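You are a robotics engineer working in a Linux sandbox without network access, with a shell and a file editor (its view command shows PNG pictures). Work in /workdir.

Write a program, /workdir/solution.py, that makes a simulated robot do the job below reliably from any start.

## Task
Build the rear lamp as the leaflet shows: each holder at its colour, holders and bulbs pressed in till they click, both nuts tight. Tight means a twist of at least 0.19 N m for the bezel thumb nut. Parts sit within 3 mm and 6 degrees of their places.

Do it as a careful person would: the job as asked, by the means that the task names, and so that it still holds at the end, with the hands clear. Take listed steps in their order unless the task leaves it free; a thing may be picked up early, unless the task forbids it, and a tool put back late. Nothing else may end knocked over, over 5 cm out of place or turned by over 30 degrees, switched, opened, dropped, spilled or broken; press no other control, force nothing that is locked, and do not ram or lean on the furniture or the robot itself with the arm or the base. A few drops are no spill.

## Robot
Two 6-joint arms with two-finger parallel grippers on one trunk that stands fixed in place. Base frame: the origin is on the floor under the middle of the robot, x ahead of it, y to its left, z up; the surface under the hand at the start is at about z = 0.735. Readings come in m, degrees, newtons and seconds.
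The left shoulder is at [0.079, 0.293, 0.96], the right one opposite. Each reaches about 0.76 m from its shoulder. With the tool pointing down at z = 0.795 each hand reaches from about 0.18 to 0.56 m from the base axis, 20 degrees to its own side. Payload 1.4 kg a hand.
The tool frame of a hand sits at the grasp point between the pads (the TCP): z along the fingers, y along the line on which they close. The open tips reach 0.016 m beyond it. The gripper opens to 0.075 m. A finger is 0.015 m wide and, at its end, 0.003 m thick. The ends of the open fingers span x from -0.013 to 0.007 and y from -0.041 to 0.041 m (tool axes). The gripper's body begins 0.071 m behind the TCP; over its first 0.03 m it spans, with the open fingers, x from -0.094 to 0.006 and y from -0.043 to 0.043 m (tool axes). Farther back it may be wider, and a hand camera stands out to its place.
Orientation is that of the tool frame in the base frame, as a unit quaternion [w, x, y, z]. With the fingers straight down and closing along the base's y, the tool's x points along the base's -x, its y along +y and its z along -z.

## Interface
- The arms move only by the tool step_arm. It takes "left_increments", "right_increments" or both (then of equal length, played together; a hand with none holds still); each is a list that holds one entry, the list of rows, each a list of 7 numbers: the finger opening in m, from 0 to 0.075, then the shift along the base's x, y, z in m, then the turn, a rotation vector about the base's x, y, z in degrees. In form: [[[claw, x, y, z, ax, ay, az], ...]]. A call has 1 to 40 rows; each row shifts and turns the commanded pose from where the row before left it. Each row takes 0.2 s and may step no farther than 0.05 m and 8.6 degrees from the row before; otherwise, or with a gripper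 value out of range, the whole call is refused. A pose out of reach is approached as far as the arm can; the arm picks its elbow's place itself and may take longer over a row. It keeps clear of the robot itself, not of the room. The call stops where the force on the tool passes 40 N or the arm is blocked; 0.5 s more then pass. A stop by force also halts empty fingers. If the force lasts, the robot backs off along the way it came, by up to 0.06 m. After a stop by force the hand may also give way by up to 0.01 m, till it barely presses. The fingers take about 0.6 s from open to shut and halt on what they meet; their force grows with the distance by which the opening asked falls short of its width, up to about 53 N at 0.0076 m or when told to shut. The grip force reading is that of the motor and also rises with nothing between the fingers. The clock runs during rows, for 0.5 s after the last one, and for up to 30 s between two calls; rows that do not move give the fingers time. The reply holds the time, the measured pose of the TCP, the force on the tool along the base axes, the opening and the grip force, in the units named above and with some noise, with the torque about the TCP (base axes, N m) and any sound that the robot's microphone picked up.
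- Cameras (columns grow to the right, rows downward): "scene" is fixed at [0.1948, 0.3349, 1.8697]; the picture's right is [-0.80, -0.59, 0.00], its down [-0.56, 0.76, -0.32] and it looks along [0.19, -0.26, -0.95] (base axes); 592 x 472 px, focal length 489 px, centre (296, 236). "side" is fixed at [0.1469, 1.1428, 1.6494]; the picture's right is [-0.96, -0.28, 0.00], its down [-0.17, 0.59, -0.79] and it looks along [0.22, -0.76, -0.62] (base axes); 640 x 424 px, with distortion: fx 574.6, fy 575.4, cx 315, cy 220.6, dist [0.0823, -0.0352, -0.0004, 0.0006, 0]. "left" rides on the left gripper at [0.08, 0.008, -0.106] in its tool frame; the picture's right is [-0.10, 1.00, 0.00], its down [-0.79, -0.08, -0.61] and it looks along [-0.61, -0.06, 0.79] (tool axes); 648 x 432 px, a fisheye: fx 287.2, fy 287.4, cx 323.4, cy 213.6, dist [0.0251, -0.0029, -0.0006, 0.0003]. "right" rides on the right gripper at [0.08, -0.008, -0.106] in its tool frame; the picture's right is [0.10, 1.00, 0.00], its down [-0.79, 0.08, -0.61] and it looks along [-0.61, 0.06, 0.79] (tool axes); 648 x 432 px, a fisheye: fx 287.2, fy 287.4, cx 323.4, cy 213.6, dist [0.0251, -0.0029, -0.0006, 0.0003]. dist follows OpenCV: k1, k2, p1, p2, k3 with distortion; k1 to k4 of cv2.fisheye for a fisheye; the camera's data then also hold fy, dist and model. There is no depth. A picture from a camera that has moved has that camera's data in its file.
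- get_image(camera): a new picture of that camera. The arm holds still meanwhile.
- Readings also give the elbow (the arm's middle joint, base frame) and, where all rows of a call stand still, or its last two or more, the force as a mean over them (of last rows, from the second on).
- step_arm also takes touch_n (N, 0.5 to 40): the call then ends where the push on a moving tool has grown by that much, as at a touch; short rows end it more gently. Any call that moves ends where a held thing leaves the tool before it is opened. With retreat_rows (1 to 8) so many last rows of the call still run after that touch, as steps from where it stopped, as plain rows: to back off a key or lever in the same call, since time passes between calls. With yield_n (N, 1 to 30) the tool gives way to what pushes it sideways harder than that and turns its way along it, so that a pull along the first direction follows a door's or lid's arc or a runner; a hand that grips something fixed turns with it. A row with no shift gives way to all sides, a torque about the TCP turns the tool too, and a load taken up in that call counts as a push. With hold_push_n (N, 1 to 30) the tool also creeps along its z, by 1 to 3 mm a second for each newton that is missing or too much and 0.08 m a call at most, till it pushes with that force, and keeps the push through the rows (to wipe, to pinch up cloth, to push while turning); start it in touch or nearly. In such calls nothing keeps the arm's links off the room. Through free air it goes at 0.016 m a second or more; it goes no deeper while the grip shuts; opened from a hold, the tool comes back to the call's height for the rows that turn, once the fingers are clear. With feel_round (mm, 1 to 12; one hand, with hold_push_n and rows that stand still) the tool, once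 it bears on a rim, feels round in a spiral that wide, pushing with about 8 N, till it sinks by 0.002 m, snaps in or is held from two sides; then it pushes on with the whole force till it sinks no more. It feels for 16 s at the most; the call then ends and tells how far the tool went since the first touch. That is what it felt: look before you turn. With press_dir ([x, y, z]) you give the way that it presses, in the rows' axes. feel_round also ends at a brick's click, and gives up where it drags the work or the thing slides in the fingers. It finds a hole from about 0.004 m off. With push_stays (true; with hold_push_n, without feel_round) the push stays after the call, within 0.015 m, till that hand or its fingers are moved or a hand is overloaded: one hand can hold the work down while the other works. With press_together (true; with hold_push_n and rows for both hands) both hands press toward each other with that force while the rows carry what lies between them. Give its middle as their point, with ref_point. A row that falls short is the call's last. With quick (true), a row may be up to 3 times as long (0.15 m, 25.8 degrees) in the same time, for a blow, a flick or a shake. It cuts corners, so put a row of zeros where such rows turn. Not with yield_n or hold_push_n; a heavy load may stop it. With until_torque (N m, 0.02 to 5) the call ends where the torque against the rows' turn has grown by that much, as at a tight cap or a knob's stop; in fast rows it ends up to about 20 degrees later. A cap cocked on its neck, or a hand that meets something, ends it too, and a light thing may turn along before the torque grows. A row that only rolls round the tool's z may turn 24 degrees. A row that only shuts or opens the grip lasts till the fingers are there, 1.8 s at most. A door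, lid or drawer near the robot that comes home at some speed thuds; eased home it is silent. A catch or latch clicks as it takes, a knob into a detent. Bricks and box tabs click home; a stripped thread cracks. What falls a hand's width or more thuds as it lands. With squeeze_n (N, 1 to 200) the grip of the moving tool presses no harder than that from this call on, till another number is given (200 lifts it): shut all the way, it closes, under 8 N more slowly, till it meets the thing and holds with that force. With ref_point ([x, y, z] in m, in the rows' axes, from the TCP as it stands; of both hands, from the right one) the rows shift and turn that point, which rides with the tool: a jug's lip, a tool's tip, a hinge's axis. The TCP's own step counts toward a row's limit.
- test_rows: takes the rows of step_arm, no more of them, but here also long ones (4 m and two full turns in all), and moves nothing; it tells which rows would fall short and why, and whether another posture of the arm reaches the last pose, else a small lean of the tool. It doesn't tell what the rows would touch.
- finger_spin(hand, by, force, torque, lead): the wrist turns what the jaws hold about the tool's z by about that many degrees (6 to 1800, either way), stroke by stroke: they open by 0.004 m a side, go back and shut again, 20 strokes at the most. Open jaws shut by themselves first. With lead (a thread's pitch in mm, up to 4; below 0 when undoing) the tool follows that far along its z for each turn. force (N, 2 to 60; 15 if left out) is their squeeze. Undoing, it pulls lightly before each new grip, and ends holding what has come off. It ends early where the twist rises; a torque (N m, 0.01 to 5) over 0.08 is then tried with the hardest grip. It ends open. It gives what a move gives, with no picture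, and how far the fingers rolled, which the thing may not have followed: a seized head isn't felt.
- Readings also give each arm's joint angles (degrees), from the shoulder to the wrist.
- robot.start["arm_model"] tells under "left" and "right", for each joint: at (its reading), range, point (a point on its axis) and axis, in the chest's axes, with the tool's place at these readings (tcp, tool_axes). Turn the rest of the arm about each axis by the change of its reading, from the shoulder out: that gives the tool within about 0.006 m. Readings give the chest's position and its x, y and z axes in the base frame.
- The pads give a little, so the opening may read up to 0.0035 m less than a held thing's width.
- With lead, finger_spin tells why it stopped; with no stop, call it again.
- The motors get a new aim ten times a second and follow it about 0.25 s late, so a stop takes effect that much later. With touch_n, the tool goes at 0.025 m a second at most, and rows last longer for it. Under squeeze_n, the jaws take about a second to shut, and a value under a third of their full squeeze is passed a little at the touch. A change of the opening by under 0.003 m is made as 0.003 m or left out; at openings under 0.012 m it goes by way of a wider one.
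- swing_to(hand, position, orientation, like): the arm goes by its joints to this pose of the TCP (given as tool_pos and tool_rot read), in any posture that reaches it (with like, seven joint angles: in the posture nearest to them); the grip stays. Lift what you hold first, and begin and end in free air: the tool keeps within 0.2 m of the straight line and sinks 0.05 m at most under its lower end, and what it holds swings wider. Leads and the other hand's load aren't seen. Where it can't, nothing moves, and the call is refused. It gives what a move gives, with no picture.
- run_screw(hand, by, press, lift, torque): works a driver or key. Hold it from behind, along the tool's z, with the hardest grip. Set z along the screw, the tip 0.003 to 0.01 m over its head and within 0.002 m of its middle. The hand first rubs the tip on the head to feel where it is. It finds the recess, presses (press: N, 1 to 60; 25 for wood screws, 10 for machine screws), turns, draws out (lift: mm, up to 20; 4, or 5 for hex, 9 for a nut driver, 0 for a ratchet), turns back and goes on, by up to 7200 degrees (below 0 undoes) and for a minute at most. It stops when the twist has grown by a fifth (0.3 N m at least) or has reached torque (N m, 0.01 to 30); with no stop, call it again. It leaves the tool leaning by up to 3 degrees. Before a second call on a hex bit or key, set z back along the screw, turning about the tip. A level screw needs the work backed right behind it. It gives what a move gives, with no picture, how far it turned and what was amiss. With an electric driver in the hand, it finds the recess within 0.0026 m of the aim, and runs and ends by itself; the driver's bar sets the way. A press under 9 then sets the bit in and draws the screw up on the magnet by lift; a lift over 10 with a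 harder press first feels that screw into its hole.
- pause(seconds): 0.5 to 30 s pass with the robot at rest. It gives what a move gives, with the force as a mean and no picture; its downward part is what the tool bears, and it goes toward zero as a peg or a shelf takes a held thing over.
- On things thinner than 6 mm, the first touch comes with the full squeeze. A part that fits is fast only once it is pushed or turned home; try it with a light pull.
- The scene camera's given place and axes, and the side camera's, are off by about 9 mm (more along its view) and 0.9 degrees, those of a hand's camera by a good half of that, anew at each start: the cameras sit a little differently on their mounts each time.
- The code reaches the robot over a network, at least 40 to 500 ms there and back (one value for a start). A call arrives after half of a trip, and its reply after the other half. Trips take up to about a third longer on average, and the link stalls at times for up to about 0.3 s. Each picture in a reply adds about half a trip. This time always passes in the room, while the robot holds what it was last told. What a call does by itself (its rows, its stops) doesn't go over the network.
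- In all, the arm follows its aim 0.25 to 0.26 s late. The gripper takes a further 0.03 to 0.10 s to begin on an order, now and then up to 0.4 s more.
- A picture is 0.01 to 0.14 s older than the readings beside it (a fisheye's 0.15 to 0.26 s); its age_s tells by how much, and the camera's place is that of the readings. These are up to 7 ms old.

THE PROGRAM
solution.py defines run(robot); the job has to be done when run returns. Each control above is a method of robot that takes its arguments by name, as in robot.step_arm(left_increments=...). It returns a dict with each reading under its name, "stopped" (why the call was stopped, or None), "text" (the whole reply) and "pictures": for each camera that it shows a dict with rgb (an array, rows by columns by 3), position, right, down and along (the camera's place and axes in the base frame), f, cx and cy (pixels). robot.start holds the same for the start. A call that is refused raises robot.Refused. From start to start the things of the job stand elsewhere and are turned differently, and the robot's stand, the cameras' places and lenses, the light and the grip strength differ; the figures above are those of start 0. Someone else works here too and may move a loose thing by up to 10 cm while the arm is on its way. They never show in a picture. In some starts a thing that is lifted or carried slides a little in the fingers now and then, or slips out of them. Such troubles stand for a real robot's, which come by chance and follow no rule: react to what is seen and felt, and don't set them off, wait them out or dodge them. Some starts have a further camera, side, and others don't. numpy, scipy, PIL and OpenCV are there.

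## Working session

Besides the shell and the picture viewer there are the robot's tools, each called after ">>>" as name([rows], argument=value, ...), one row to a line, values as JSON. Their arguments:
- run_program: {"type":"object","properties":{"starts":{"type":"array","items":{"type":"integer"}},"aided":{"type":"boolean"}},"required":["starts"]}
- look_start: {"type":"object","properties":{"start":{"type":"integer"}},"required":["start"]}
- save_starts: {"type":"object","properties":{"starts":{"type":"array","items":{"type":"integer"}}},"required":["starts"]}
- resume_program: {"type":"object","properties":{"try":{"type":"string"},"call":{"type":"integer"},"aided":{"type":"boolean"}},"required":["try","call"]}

Start 0 reads:
t: 0.0
left_tool_pos: [0.3557, 0.1704, 0.9581]
left_tool_rot: [0.0, 0.0, 1.0, -0.004]
left_force: [-0.3, 0.0, -0.1]
left_ft_torque: [-0.02, -0.01, 0.0]
left_gripper_width: 0.0749
left_grasp_force: 0.0
left_joint angles: [20.7, 20.1, 0.0, 85.8, 73.9, 89.5, 20.7]
left_elbow: [0.1638, 0.2608, 1.2079]
right_tool_pos: [0.2553, -0.4677, 1.0128]
right_tool_rot: [0.001, 0.001, 1.0, -0.008]
right_force: [0.4, 0.3, 1.3]
right_ft_torque: [0.01, -0.03, 0.02]
right_gripper_width: 0.0749
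right_grasp_force: 0.0
right_joint angles: [-34.7, 4.1, 0.0, 92.8, 82.4, 90.7, -34.6]
right_elbow: [0.092, -0.3219, 1.2231]
chest position: [0.0001, 0.0001, 0.96]
chest axes: [[1.0, 0.0004, 0.0], [-0.0004, 1.0, 0.0], [0.0, 0.0, 1.0]]
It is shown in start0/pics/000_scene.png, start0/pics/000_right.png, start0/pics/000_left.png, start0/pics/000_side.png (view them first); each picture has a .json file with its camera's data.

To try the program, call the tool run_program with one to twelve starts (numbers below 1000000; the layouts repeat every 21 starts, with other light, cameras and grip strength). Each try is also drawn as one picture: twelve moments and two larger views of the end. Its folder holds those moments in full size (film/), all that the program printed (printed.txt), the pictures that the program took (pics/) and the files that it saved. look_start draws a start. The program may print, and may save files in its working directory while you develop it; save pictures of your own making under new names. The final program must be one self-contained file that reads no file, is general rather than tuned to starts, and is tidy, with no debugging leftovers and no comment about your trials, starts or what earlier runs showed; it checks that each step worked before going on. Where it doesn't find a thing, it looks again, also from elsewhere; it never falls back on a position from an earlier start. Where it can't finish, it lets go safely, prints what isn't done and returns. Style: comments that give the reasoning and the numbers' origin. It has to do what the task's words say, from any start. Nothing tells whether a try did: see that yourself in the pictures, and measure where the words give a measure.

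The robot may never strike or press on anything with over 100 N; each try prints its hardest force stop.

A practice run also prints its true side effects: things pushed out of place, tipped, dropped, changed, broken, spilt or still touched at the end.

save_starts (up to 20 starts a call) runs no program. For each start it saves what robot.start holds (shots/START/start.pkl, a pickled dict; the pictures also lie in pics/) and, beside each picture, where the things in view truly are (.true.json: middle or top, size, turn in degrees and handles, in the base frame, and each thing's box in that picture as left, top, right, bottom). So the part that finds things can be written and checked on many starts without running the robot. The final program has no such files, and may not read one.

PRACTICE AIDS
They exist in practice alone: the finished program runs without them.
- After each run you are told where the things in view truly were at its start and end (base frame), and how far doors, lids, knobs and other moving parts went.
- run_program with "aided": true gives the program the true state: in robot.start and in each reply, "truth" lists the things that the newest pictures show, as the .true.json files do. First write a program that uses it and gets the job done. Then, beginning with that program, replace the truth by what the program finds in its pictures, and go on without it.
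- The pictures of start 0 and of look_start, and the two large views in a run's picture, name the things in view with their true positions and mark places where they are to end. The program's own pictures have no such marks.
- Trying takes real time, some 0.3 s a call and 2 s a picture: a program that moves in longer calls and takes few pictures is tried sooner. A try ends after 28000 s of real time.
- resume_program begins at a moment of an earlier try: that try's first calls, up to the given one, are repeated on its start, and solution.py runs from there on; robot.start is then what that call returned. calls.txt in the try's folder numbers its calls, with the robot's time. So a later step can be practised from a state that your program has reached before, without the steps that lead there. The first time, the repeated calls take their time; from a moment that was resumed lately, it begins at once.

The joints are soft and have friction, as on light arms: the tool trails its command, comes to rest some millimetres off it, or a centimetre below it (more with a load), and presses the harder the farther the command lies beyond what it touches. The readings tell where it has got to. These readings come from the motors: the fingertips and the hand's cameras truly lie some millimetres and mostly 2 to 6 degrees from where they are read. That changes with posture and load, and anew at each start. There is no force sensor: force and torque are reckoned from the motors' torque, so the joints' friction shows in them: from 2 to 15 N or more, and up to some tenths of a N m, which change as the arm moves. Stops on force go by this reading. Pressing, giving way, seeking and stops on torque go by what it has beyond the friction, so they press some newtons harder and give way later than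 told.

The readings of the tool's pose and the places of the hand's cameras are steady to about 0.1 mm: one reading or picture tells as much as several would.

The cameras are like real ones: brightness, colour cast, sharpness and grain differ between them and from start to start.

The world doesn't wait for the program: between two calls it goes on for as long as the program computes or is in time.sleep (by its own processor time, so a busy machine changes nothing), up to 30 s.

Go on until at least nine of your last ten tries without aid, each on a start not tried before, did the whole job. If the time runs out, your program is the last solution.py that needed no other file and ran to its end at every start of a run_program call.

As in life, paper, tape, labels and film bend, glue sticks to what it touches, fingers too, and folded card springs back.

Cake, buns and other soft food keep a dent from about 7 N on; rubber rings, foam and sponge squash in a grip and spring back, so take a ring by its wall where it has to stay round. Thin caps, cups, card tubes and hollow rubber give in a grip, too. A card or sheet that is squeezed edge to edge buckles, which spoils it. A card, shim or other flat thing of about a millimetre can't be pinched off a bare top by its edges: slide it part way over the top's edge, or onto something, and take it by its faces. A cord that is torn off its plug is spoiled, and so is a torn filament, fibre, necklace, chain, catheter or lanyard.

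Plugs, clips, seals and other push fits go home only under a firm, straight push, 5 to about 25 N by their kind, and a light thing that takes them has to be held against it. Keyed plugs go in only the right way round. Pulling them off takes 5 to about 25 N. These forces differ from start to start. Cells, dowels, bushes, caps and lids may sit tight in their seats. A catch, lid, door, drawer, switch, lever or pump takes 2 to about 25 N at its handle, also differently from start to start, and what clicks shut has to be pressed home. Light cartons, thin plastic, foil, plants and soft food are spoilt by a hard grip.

```bash
cd /workdir; ls -laR . | head -60; nproc; free -g; python3 -c "import numpy, scipy, cv2, PIL; print(numpy.__version__, scipy.__version__, cv2.__version__, PIL.__version__)"; python3 --version; pip list 2>/dev/null
```

```text
.:
total 16
drwxr-xr-x  4 agent agent 4096 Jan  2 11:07 .
drwxr-xr-x 22 root  root  4096 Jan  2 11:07 ..
drwxr-xr-x  2 agent agent 4096 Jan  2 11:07 pics
drwxr-xr-x  3 agent agent 4096 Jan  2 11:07 start0

./pics:
total 8
drwxr-xr-x 2 agent agent 4096 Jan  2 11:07 .
drwxr-xr-x 4 agent agent 4096 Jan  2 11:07 ..

./start0:
total 12
drwxr-xr-x 3 agent agent 4096 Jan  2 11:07 .
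drwxr-xr-x 4 agent agent 4096 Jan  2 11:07 ..
drwxr-xr-x 2 agent agent 4096 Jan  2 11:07 pics

./start0/pics:
total 1636
drwxr-xr-x 2 agent agent   4096 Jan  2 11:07 .
drwxr-xr-x 3 agent agent   4096 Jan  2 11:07 ..
-rw-r--r-- 1 agent agent    276 Jan  1  1970 000_left.json
-rw-r--r-- 1 agent agent 389983 Jan  1  1970 000_left.png
-rw-r--r-- 1 agent agent    276 Jan  1  1970 000_right.json
-rw-r--r-- 1 agent agent 421783 Jan  1  1970 000_right.png
-rw-r--r-- 1 agent agent    199 Jan  1  1970 000_scene.json
-rw-r--r-- 1 agent agent 440094 Jan  1  1970 000_scene.png
-rw-r--r-- 1 agent agent    277 Jan  1  1970 000_side.json
-rw-r--r-- 1 agent agent 389142 Jan  1  1970 000_side.png
2
               total        used        free      shared  buff/cache   available
Mem:               3           0           3           0           0           3
Swap:              0           0           0
2.3.5 1.16.1 4.12.0 12.3.0
Python 3.13.15
```

View /workdir/start0/pics/000_scene.png

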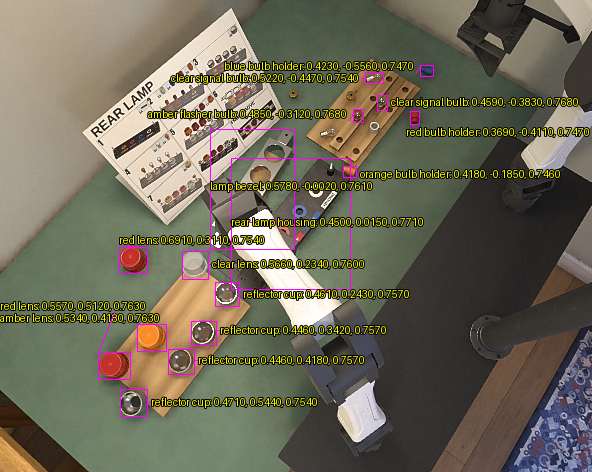

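View /workdir/start0/pics/000_right.png

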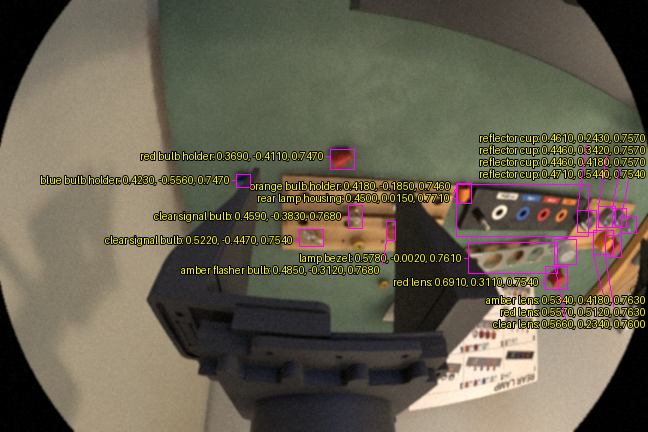

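View /workdir/start0/pics/000_left.png

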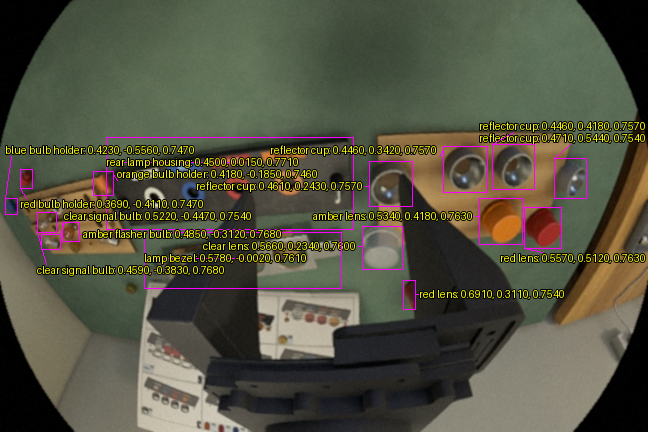

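View /workdir/start0/pics/000_side.png

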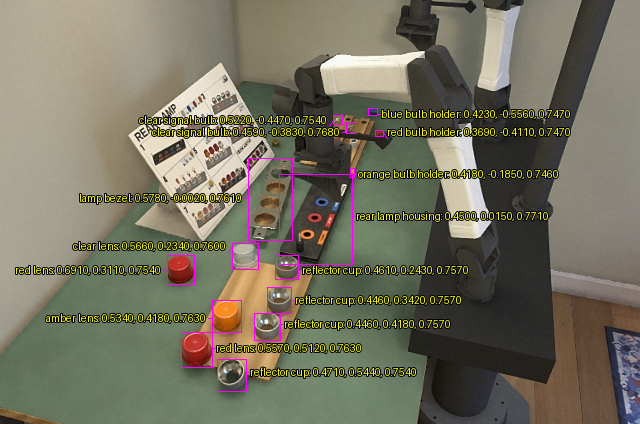

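>>> save_starts(starts=[0,1,2,3,4,5,6,7,8,9,10,11,12,13,14,15,16,17,18,19])

```text
shots/0: start.pkl, pics/000_scene.true.json, pics/000_right.true.json, pics/000_left.true.json, pics/000_side.true.json
shots/1: start.pkl, pics/000_scene.true.json, pics/000_right.true.json, pics/000_left.true.json, pics/000_side.true.json
shots/2: start.pkl, pics/000_scene.true.json, pics/000_right.true.json, pics/000_left.true.json, pics/000_side.true.json
shots/3: start.pkl, pics/000_scene.true.json, pics/000_right.true.json, pics/000_left.true.json, pics/000_side.true.json
shots/4: start.pkl, pics/000_scene.true.json, pics/000_right.true.json, pics/000_left.true.json, pics/000_side.true.json
shots/5: start.pkl, pics/000_scene.true.json, pics/000_right.true.json, pics/000_left.true.json, pics/000_side.true.json
shots/6: start.pkl, pics/000_scene.true.json, pics/000_right.true.json, pics/000_left.true.json, pics/000_side.true.json
shots/7: start.pkl, pics/000_scene.true.json, pics/000_right.true.json, pics/000_left.true.json, pics/000_side.true.json
shots/8: start.pkl, pics/000_scene.true.json, pics/000_right.true.json, pics/000_left.true.json, pics/000_side.true.json
shots/9: start.pkl, pics/000_scene.true.json, pics/000_right.true.json, pics/000_left.true.json, pics/000_side.true.json
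shots/10: start.pkl, pics/000_scene.true.json, pics/000_right.true.json, pics/000_left.true.json, pics/000_side.true.json
shots/11: start.pkl, pics/000_scene.true.json, pics/000_right.true.json, pics/000_left.true.json, pics/000_side.true.json
shots/12: start.pkl, pics/000_scene.true.json, pics/000_right.true.json, pics/000_left.true.json, pics/000_side.true.json
shots/13: start.pkl, pics/000_scene.true.json, pics/000_right.true.json, pics/000_left.true.json, pics/000_side.true.json
shots/14: start.pkl, pics/000_scene.true.json, pics/000_right.true.json, pics/000_left.true.json, pics/000_side.true.json
shots/15: start.pkl, pics/000_scene.true.json, pics/000_right.true.json, pics/000_left.true.json, pics/000_side.true.json
shots/16: start.pkl, pics/000_scene.true.json, pics/000_right.true.json, pics/000_left.true.json, pics/000_side.true.json
shots/17: start.pkl, pics/000_scene.true.json, pics/000_right.true.json, pics/000_left.true.json, pics/000_side.true.json
shots/18: start.pkl, pics/000_scene.true.json, pics/000_right.true.json, pics/000_left.true.json, pics/000_side.true.json
shots/19: start.pkl, pics/000_scene.true.json, pics/000_right.true.json, pics/000_left.true.json, pics/000_side.true.json
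```

```bash
cd /workdir; cat start0/pics/*.json; ls -R shots | head -40; which gcc g++ cc clang
```

```text
{"position": [0.2761, 0.1804, 1.0638], "right": [0.0982, 0.9951, -0.0086], "down": [0.7864, -0.0723, 0.6135], "along": [0.6099, -0.067, -0.7896], "f": 287.2, "cx": 323.4, "cy": 213.6, "fy": 287.4, "dist": [0.0251, -0.0029, -0.0006, 0.0003], "model": "fisheye", "age_s": 0.194}{"position": [0.1757, -0.4735, 1.1197], "right": [-0.0961, 0.9952, -0.0163], "down": [0.7854, 0.0859, 0.613], "along": [0.6115, 0.0461, -0.7899], "f": 287.2, "cx": 323.4, "cy": 213.6, "fy": 287.4, "dist": [0.0251, -0.0029, -0.0006, 0.0003], "model": "fisheye", "age_s": 0.196}{"position": [0.1948, 0.3349, 1.8697], "right": [-0.8042, -0.5944, 0.0], "down": [-0.5636, 0.7625, -0.3177], "along": [0.1888, -0.2555, -0.9482], "f": 489.2, "cx": 296.0, "cy": 236.0, "age_s": 0.042}{"position": [0.1469, 1.1428, 1.6494], "right": [-0.9614, -0.275, 0.0], "down": [-0.1698, 0.5937, -0.7866], "along": [0.2163, -0.7563, -0.6175], "f": 574.6, "cx": 315.0, "cy": 220.6, "fy": 575.4, "dist": [0.0823, -0.0352, -0.0004, 0.0006, 0], "model": "radial", "age_s": 0.029}shots:
0
1
10
11
12
13
14
15
16
17
18
19
2
3
4
5
6
7
8
9

shots/0:
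pics
start.pkl

shots/0/pics:
000_left.json
000_left.png
000_left.true.json
000_right.json
000_right.png
000_right.true.json
000_scene.json
000_scene.png
000_scene.true.json
000_side.json
000_side.png
000_side.true.json
which: no gcc in (/usr/local/sbin:/usr/local/bin:/usr/sbin:/usr/bin:/sbin:/bin)
which: no g++ in (/usr/local/sbin:/usr/local/bin:/usr/sbin:/usr/bin:/sbin:/bin)
which: no cc in (/usr/local/sbin:/usr/local/bin:/usr/sbin:/usr/bin:/sbin:/bin)
which: no clang in (/usr/local/sbin:/usr/local/bin:/usr/sbin:/usr/bin:/sbin:/bin)
```

```bash
cd /workdir; cat shots/0/pics/000_scene.true.json; echo; python3 -c "
import pickle
d=pickle.load(open('shots/0/start.pkl','rb'))
for k,v in d.items():
    if k=='pictures':
        for c,p in v.items(): print(c,{a:(b if a!='rgb' else b.shape) for a,b in p.items()})
    else: print(k,v)
"
```

```text
{"time_s": 0.0, "things": [{"name": "rear lamp housing", "centre": [0.45, 0.015, 0.771], "size": [0.36, 0.096, 0.072], "yaw": -90.0, "tilt": 0, "foot_top_z": [0.735, 0.807], "box": [231, 158, 350, 289]}, {"name": "reflector cup", "centre": [0.471, 0.544, 0.754], "size": [0.051, 0.051, 0.026], "yaw": 21.0, "tilt": 14, "foot_top_z": [0.733, 0.775], "box": [120, 389, 147, 416]}, {"name": "amber lens", "centre": [0.534, 0.418, 0.763], "size": [0.058, 0.058, 0.038], "yaw": -180.0, "tilt": 0, "foot_top_z": [0.744, 0.782], "box": [137, 324, 166, 351]}, {"name": "reflector cup", "centre": [0.446, 0.418, 0.757], "size": [0.051, 0.051, 0.026], "yaw": -180.0, "tilt": 0, "foot_top_z": [0.744, 0.77], "box": [168, 349, 194, 374]}, {"name": "red lens", "centre": [0.691, 0.311, 0.754], "size": [0.058, 0.058, 0.038], "yaw": -146.0, "tilt": 0, "foot_top_z": [0.735, 0.773], "box": [119, 247, 147, 273]}, {"name": "reflector cup", "centre": [0.446, 0.342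, 0.757], "size": [0.051, 0.051, 0.026], "yaw": -180.0, "tilt": 0, "foot_top_z": [0.744, 0.77], "box": [191, 321, 216, 345]}, {"name": "red lens", "centre": [0.557, 0.512, 0.763], "size": [0.058, 0.058, 0.038], "yaw": 13.0, "tilt": 0, "foot_top_z": [0.744, 0.782], "box": [98, 352, 130, 379]}, {"name": "reflector cup", "centre": [0.461, 0.243, 0.757], "size": [0.051, 0.051, 0.026], "yaw": 167.0, "tilt": 0, "foot_top_z": [0.744, 0.77], "box": [215, 282, 239, 306]}, {"name": "clear lens", "centre": [0.566, 0.234, 0.76], "size": [0.058, 0.058, 0.038], "yaw": -2.0, "tilt": 13, "foot_top_z": [0.732, 0.788], "box": [182, 251, 208, 279]}, {"name": "lamp bezel", "centre": [0.578, -0.002, 0.761], "size": [0.352, 0.066, 0.005], "yaw": -83.0, "tilt": 0, "foot_top_z": [0.759, 0.764], "box": [210, 129, 294, 249]}, {"name": "orange bulb holder", "centre": [0.418, -0.185, 0.746], "size": [0.023, 0.023, 0.03], "yaw": 106.0, "tilt": 90, "foot_top_z": [0.732, 0.76], "box": [343, 166, 356, 177]}, {"name": "amber flasher bulb", "centre": [0.485, -0.312, 0.768], "size": [0.026, 0.024, 0.047], "yaw": 0.0, "tilt": 0, "foot_top_z": [0.744, 0.791], "box": [353, 109, 363, 122]}, {"name": "red bulb holder", "centre": [0.369, -0.411, 0.747], "size": [0.023, 0.023, 0.03], "yaw": 31.0, "tilt": 90, "foot_top_z": [0.73, 0.763], "box": [410, 111, 419, 124]}, {"name": "clear signal bulb", "centre": [0.522, -0.447, 0.754], "size": [0.026, 0.024, 0.047], "yaw": -36.0, "tilt": 81, "foot_top_z": [0.739, 0.77], "box": [365, 72, 383, 83]}, {"name": "blue bulb holder", "centre": [0.423, -0.556, 0.747], "size": [0.023, 0.023, 0.03], "yaw": 107.0, "tilt": 90, "foot_top_z": [0.73, 0.763], "box": [420, 65, 433, 76]}, {"name": "clear signal bulb", "centre": [0.459, -0.383, 0.768], "size": [0.026, 0.024, 0.047], "yaw":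 142.0, "tilt": 0, "foot_top_z": [0.744, 0.791], "box": [377, 95, 387, 110]}]}
stopped None
text t: 0.0
left_tool_pos: [0.3557, 0.1704, 0.9581]
left_tool_rot: [0.0, 0.0, 1.0, -0.004]
left_force: [-0.3, 0.0, -0.1]
left_ft_torque: [-0.02, -0.01, 0.0]
left_gripper_width: 0.0749
left_grasp_force: 0.0
left_joint angles: [20.7, 20.1, 0.0, 85.8, 73.9, 89.5, 20.7]
left_elbow: [0.1638, 0.2608, 1.2079]
right_tool_pos: [0.2553, -0.4677, 1.0128]
right_tool_rot: [0.001, 0.001, 1.0, -0.008]
right_force: [0.4, 0.3, 1.3]
right_ft_torque: [0.01, -0.03, 0.02]
right_gripper_width: 0.0749
right_grasp_force: 0.0
right_joint angles: [-34.7, 4.1, 0.0, 92.8, 82.4, 90.7, -34.6]
right_elbow: [0.092, -0.3219, 1.2231]
chest position: [0.0001, 0.0001, 0.96]
chest axes: [[1.0, 0.0004, 0.0], [-0.0004, 1.0, 0.0], [0.0, 0.0, 1.0]]
t 0.0
left_tool_pos [0.3557, 0.1704, 0.9581]
left_tool_rot [0.0, 0.0, 1.0, -0.004]
left_force [-0.3, 0.0, -0.1]
left_ft_torque [-0.02, -0.01, 0.0]
left_gripper_width 0.0749
left_grasp_force 0.0
left_joint angles [20.7, 20.1, 0.0, 85.8, 73.9, 89.5, 20.7]
left_elbow [0.1638, 0.2608, 1.2079]
right_tool_pos [0.2553, -0.4677, 1.0128]
right_tool_rot [0.001, 0.001, 1.0, -0.008]
right_force [0.4, 0.3, 1.3]
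right_ft_torque [0.01, -0.03, 0.02]
right_gripper_width 0.0749
right_grasp_force 0.0
right_joint angles [-34.7, 4.1, 0.0, 92.8, 82.4, 90.7, -34.6]
right_elbow [0.092, -0.3219, 1.2231]
chest position [0.0001, 0.0001, 0.96]
chest axes [[1.0, 0.0004, 0.0], [-0.0004, 1.0, 0.0], [0.0, 0.0, 1.0]]
scene {'position': array([0.1948, 0.3349, 1.8697]), 'right': array([-0.8042, -0.5944,  0.    ]), 'down': array([-0.5636,  0.7625, -0.3177]), 'along': array([ 0.1888, -0.2555, -0.9482]), 'f': 489.2, 'cx': 296.0, 'cy': 236.0, 'age_s': 0.042, 'rgb': (472, 592, 3)}
right {'position': array([ 0.1757, -0.4735,  1.1197]), 'right': array([-0.0961,  0.9952, -0.0163]), 'down': array([0.7854, 0.0859, 0.613 ]), 'along': array([ 0.6115,  0.0461, -0.7899]), 'f': 287.2, 'cx': 323.4, 'cy': 213.6, 'fy': 287.4, 'dist': array([ 0.0251, -0.0029, -0.0006,  0.0003]), 'model': 'fisheye', 'age_s': 0.196, 'rgb': (432, 648, 3)}
left {'position': array([0.2761, 0.1804, 1.0638]), 'right': array([ 0.0982,  0.9951, -0.0086]), 'down': array([ 0.7864, -0.0723,  0.6135]), 'along': array([ 0.6099, -0.067 , -0.7896]), 'f': 287.2, 'cx': 323.4, 'cy': 213.6, 'fy': 287.4, 'dist': array([ 0.0251, -0.0029, -0.0006,  0.0003]), 'model': 'fisheye', 'age_s': 0.194, 'rgb': (432, 648, 3)}
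side {'position': array([0.1469, 1.1428, 1.6494]), 'right': array([-0.9614, -0.275 ,  0.    ]), 'down': array([-0.1698,  0.5937, -0.7866]), 'along': array([ 0.2163, -0.7563, -0.6175]), 'f': 574.6, 'cx': 315.0, 'cy': 220.6, 'fy': 575.4, 'dist': array([ 0.0823, -0.0352, -0.0004,  0.0006,  0.    ]), 'model': 'radial', 'age_s': 0.029, 'rgb': (424, 640, 3)}
arm_model {'left': {'at': [20.71, 20.14, 0.0, 85.76, 73.91, 89.54, 20.68], 'range': [[-148.0, 173.0], [-88.0, 118.0], [0.0, 0.0], [2.0, 175.0], [-88.0, 88.0], [2.0, 178.0], [-118.0, 118.0]], 'point': [[0.06, 0.3, -0.0409], [0.0787, 0.2929, 0.0], [0.0787, 0.2929, 0.0], [0.1637, 0.2608, 0.2479], [0.3995, 0.1716, 0.2384], [0.4367, 0.1576, 0.1645], [0.3998, 0.1713, 0.1291]], 'axis': [[0.0, 0.0, -1.0], [0.3536, 0.9354, 0.0], [0.0, 0.0, 0.0], [0.3536, 0.9354, 0.0], [0.3536, 0.9354, 0.0], [0.9354, -0.3536, 0.0033], [-0.0002, 0.0087, 1.0]], 'slides': [False, False, False, False, False, False, False], 'tcp': [0.3558, 0.1702, -0.0019], 'tool_axes': [[-1.0, 0.0005, -0.0002], [0.0005, 1.0, -0.0087], [0.0002, -0.0087, -1.0]]}, 'right': {'at': [-34.7, 4.14, 0.0, 92.83, 82.42, 90.68, -34.62], 'range': [[-148.0, 173.0], [-88.0, 118.0], [0.0, 0.0], [2.0, 175.0], [-88.0, 88.0], [2.0, 178.0], [-118.0, 118.0]], 'point': [[0.06, -0.3, -0.0409], [0.0765, -0.3114, 0.0], [0.0765, -0.3114, 0.0], [0.0921, -0.3222, 0.2633], [0.298, -0.4648, 0.2932], [0.3311, -0.4878, 0.2196], [0.2987, -0.4658, 0.1839]], 'axis': [[0.0, 0.0, 1.0], [0.5693, 0.8221, 0.0], [0.0, 0.0, 0.0], [0.5693, 0.8221, 0.0], [0.5693, 0.8221, 0.0], [-0.8221, 0.5693, -0.0108], [0.0021, -0.0159, -0.9999]], 'slides': [False, False, False, False, False, False, False], 'tcp': [0.255, -0.4678, 0.0528], 'tool_axes': [[-1.0, 0.0015, -0.0022], [0.0015, 0.9999, -0.0159], [0.0021, -0.0159, -0.9999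]]}}
```

```bash
cd /workdir; mkdir -p tmp; python3 -c "
from PIL import Image
im=Image.open('shots/0/pics/000_scene.png').crop((60,0,460,430)); im.resize((1200,1290),Image.LANCZOS).save('tmp/a.png')
im=Image.open('shots/0/pics/000_side.png').crop((100,40,420,410)); im.resize((1120,1295),Image.LANCZOS).save('tmp/b.png')
"
```

```text
(no output)
```

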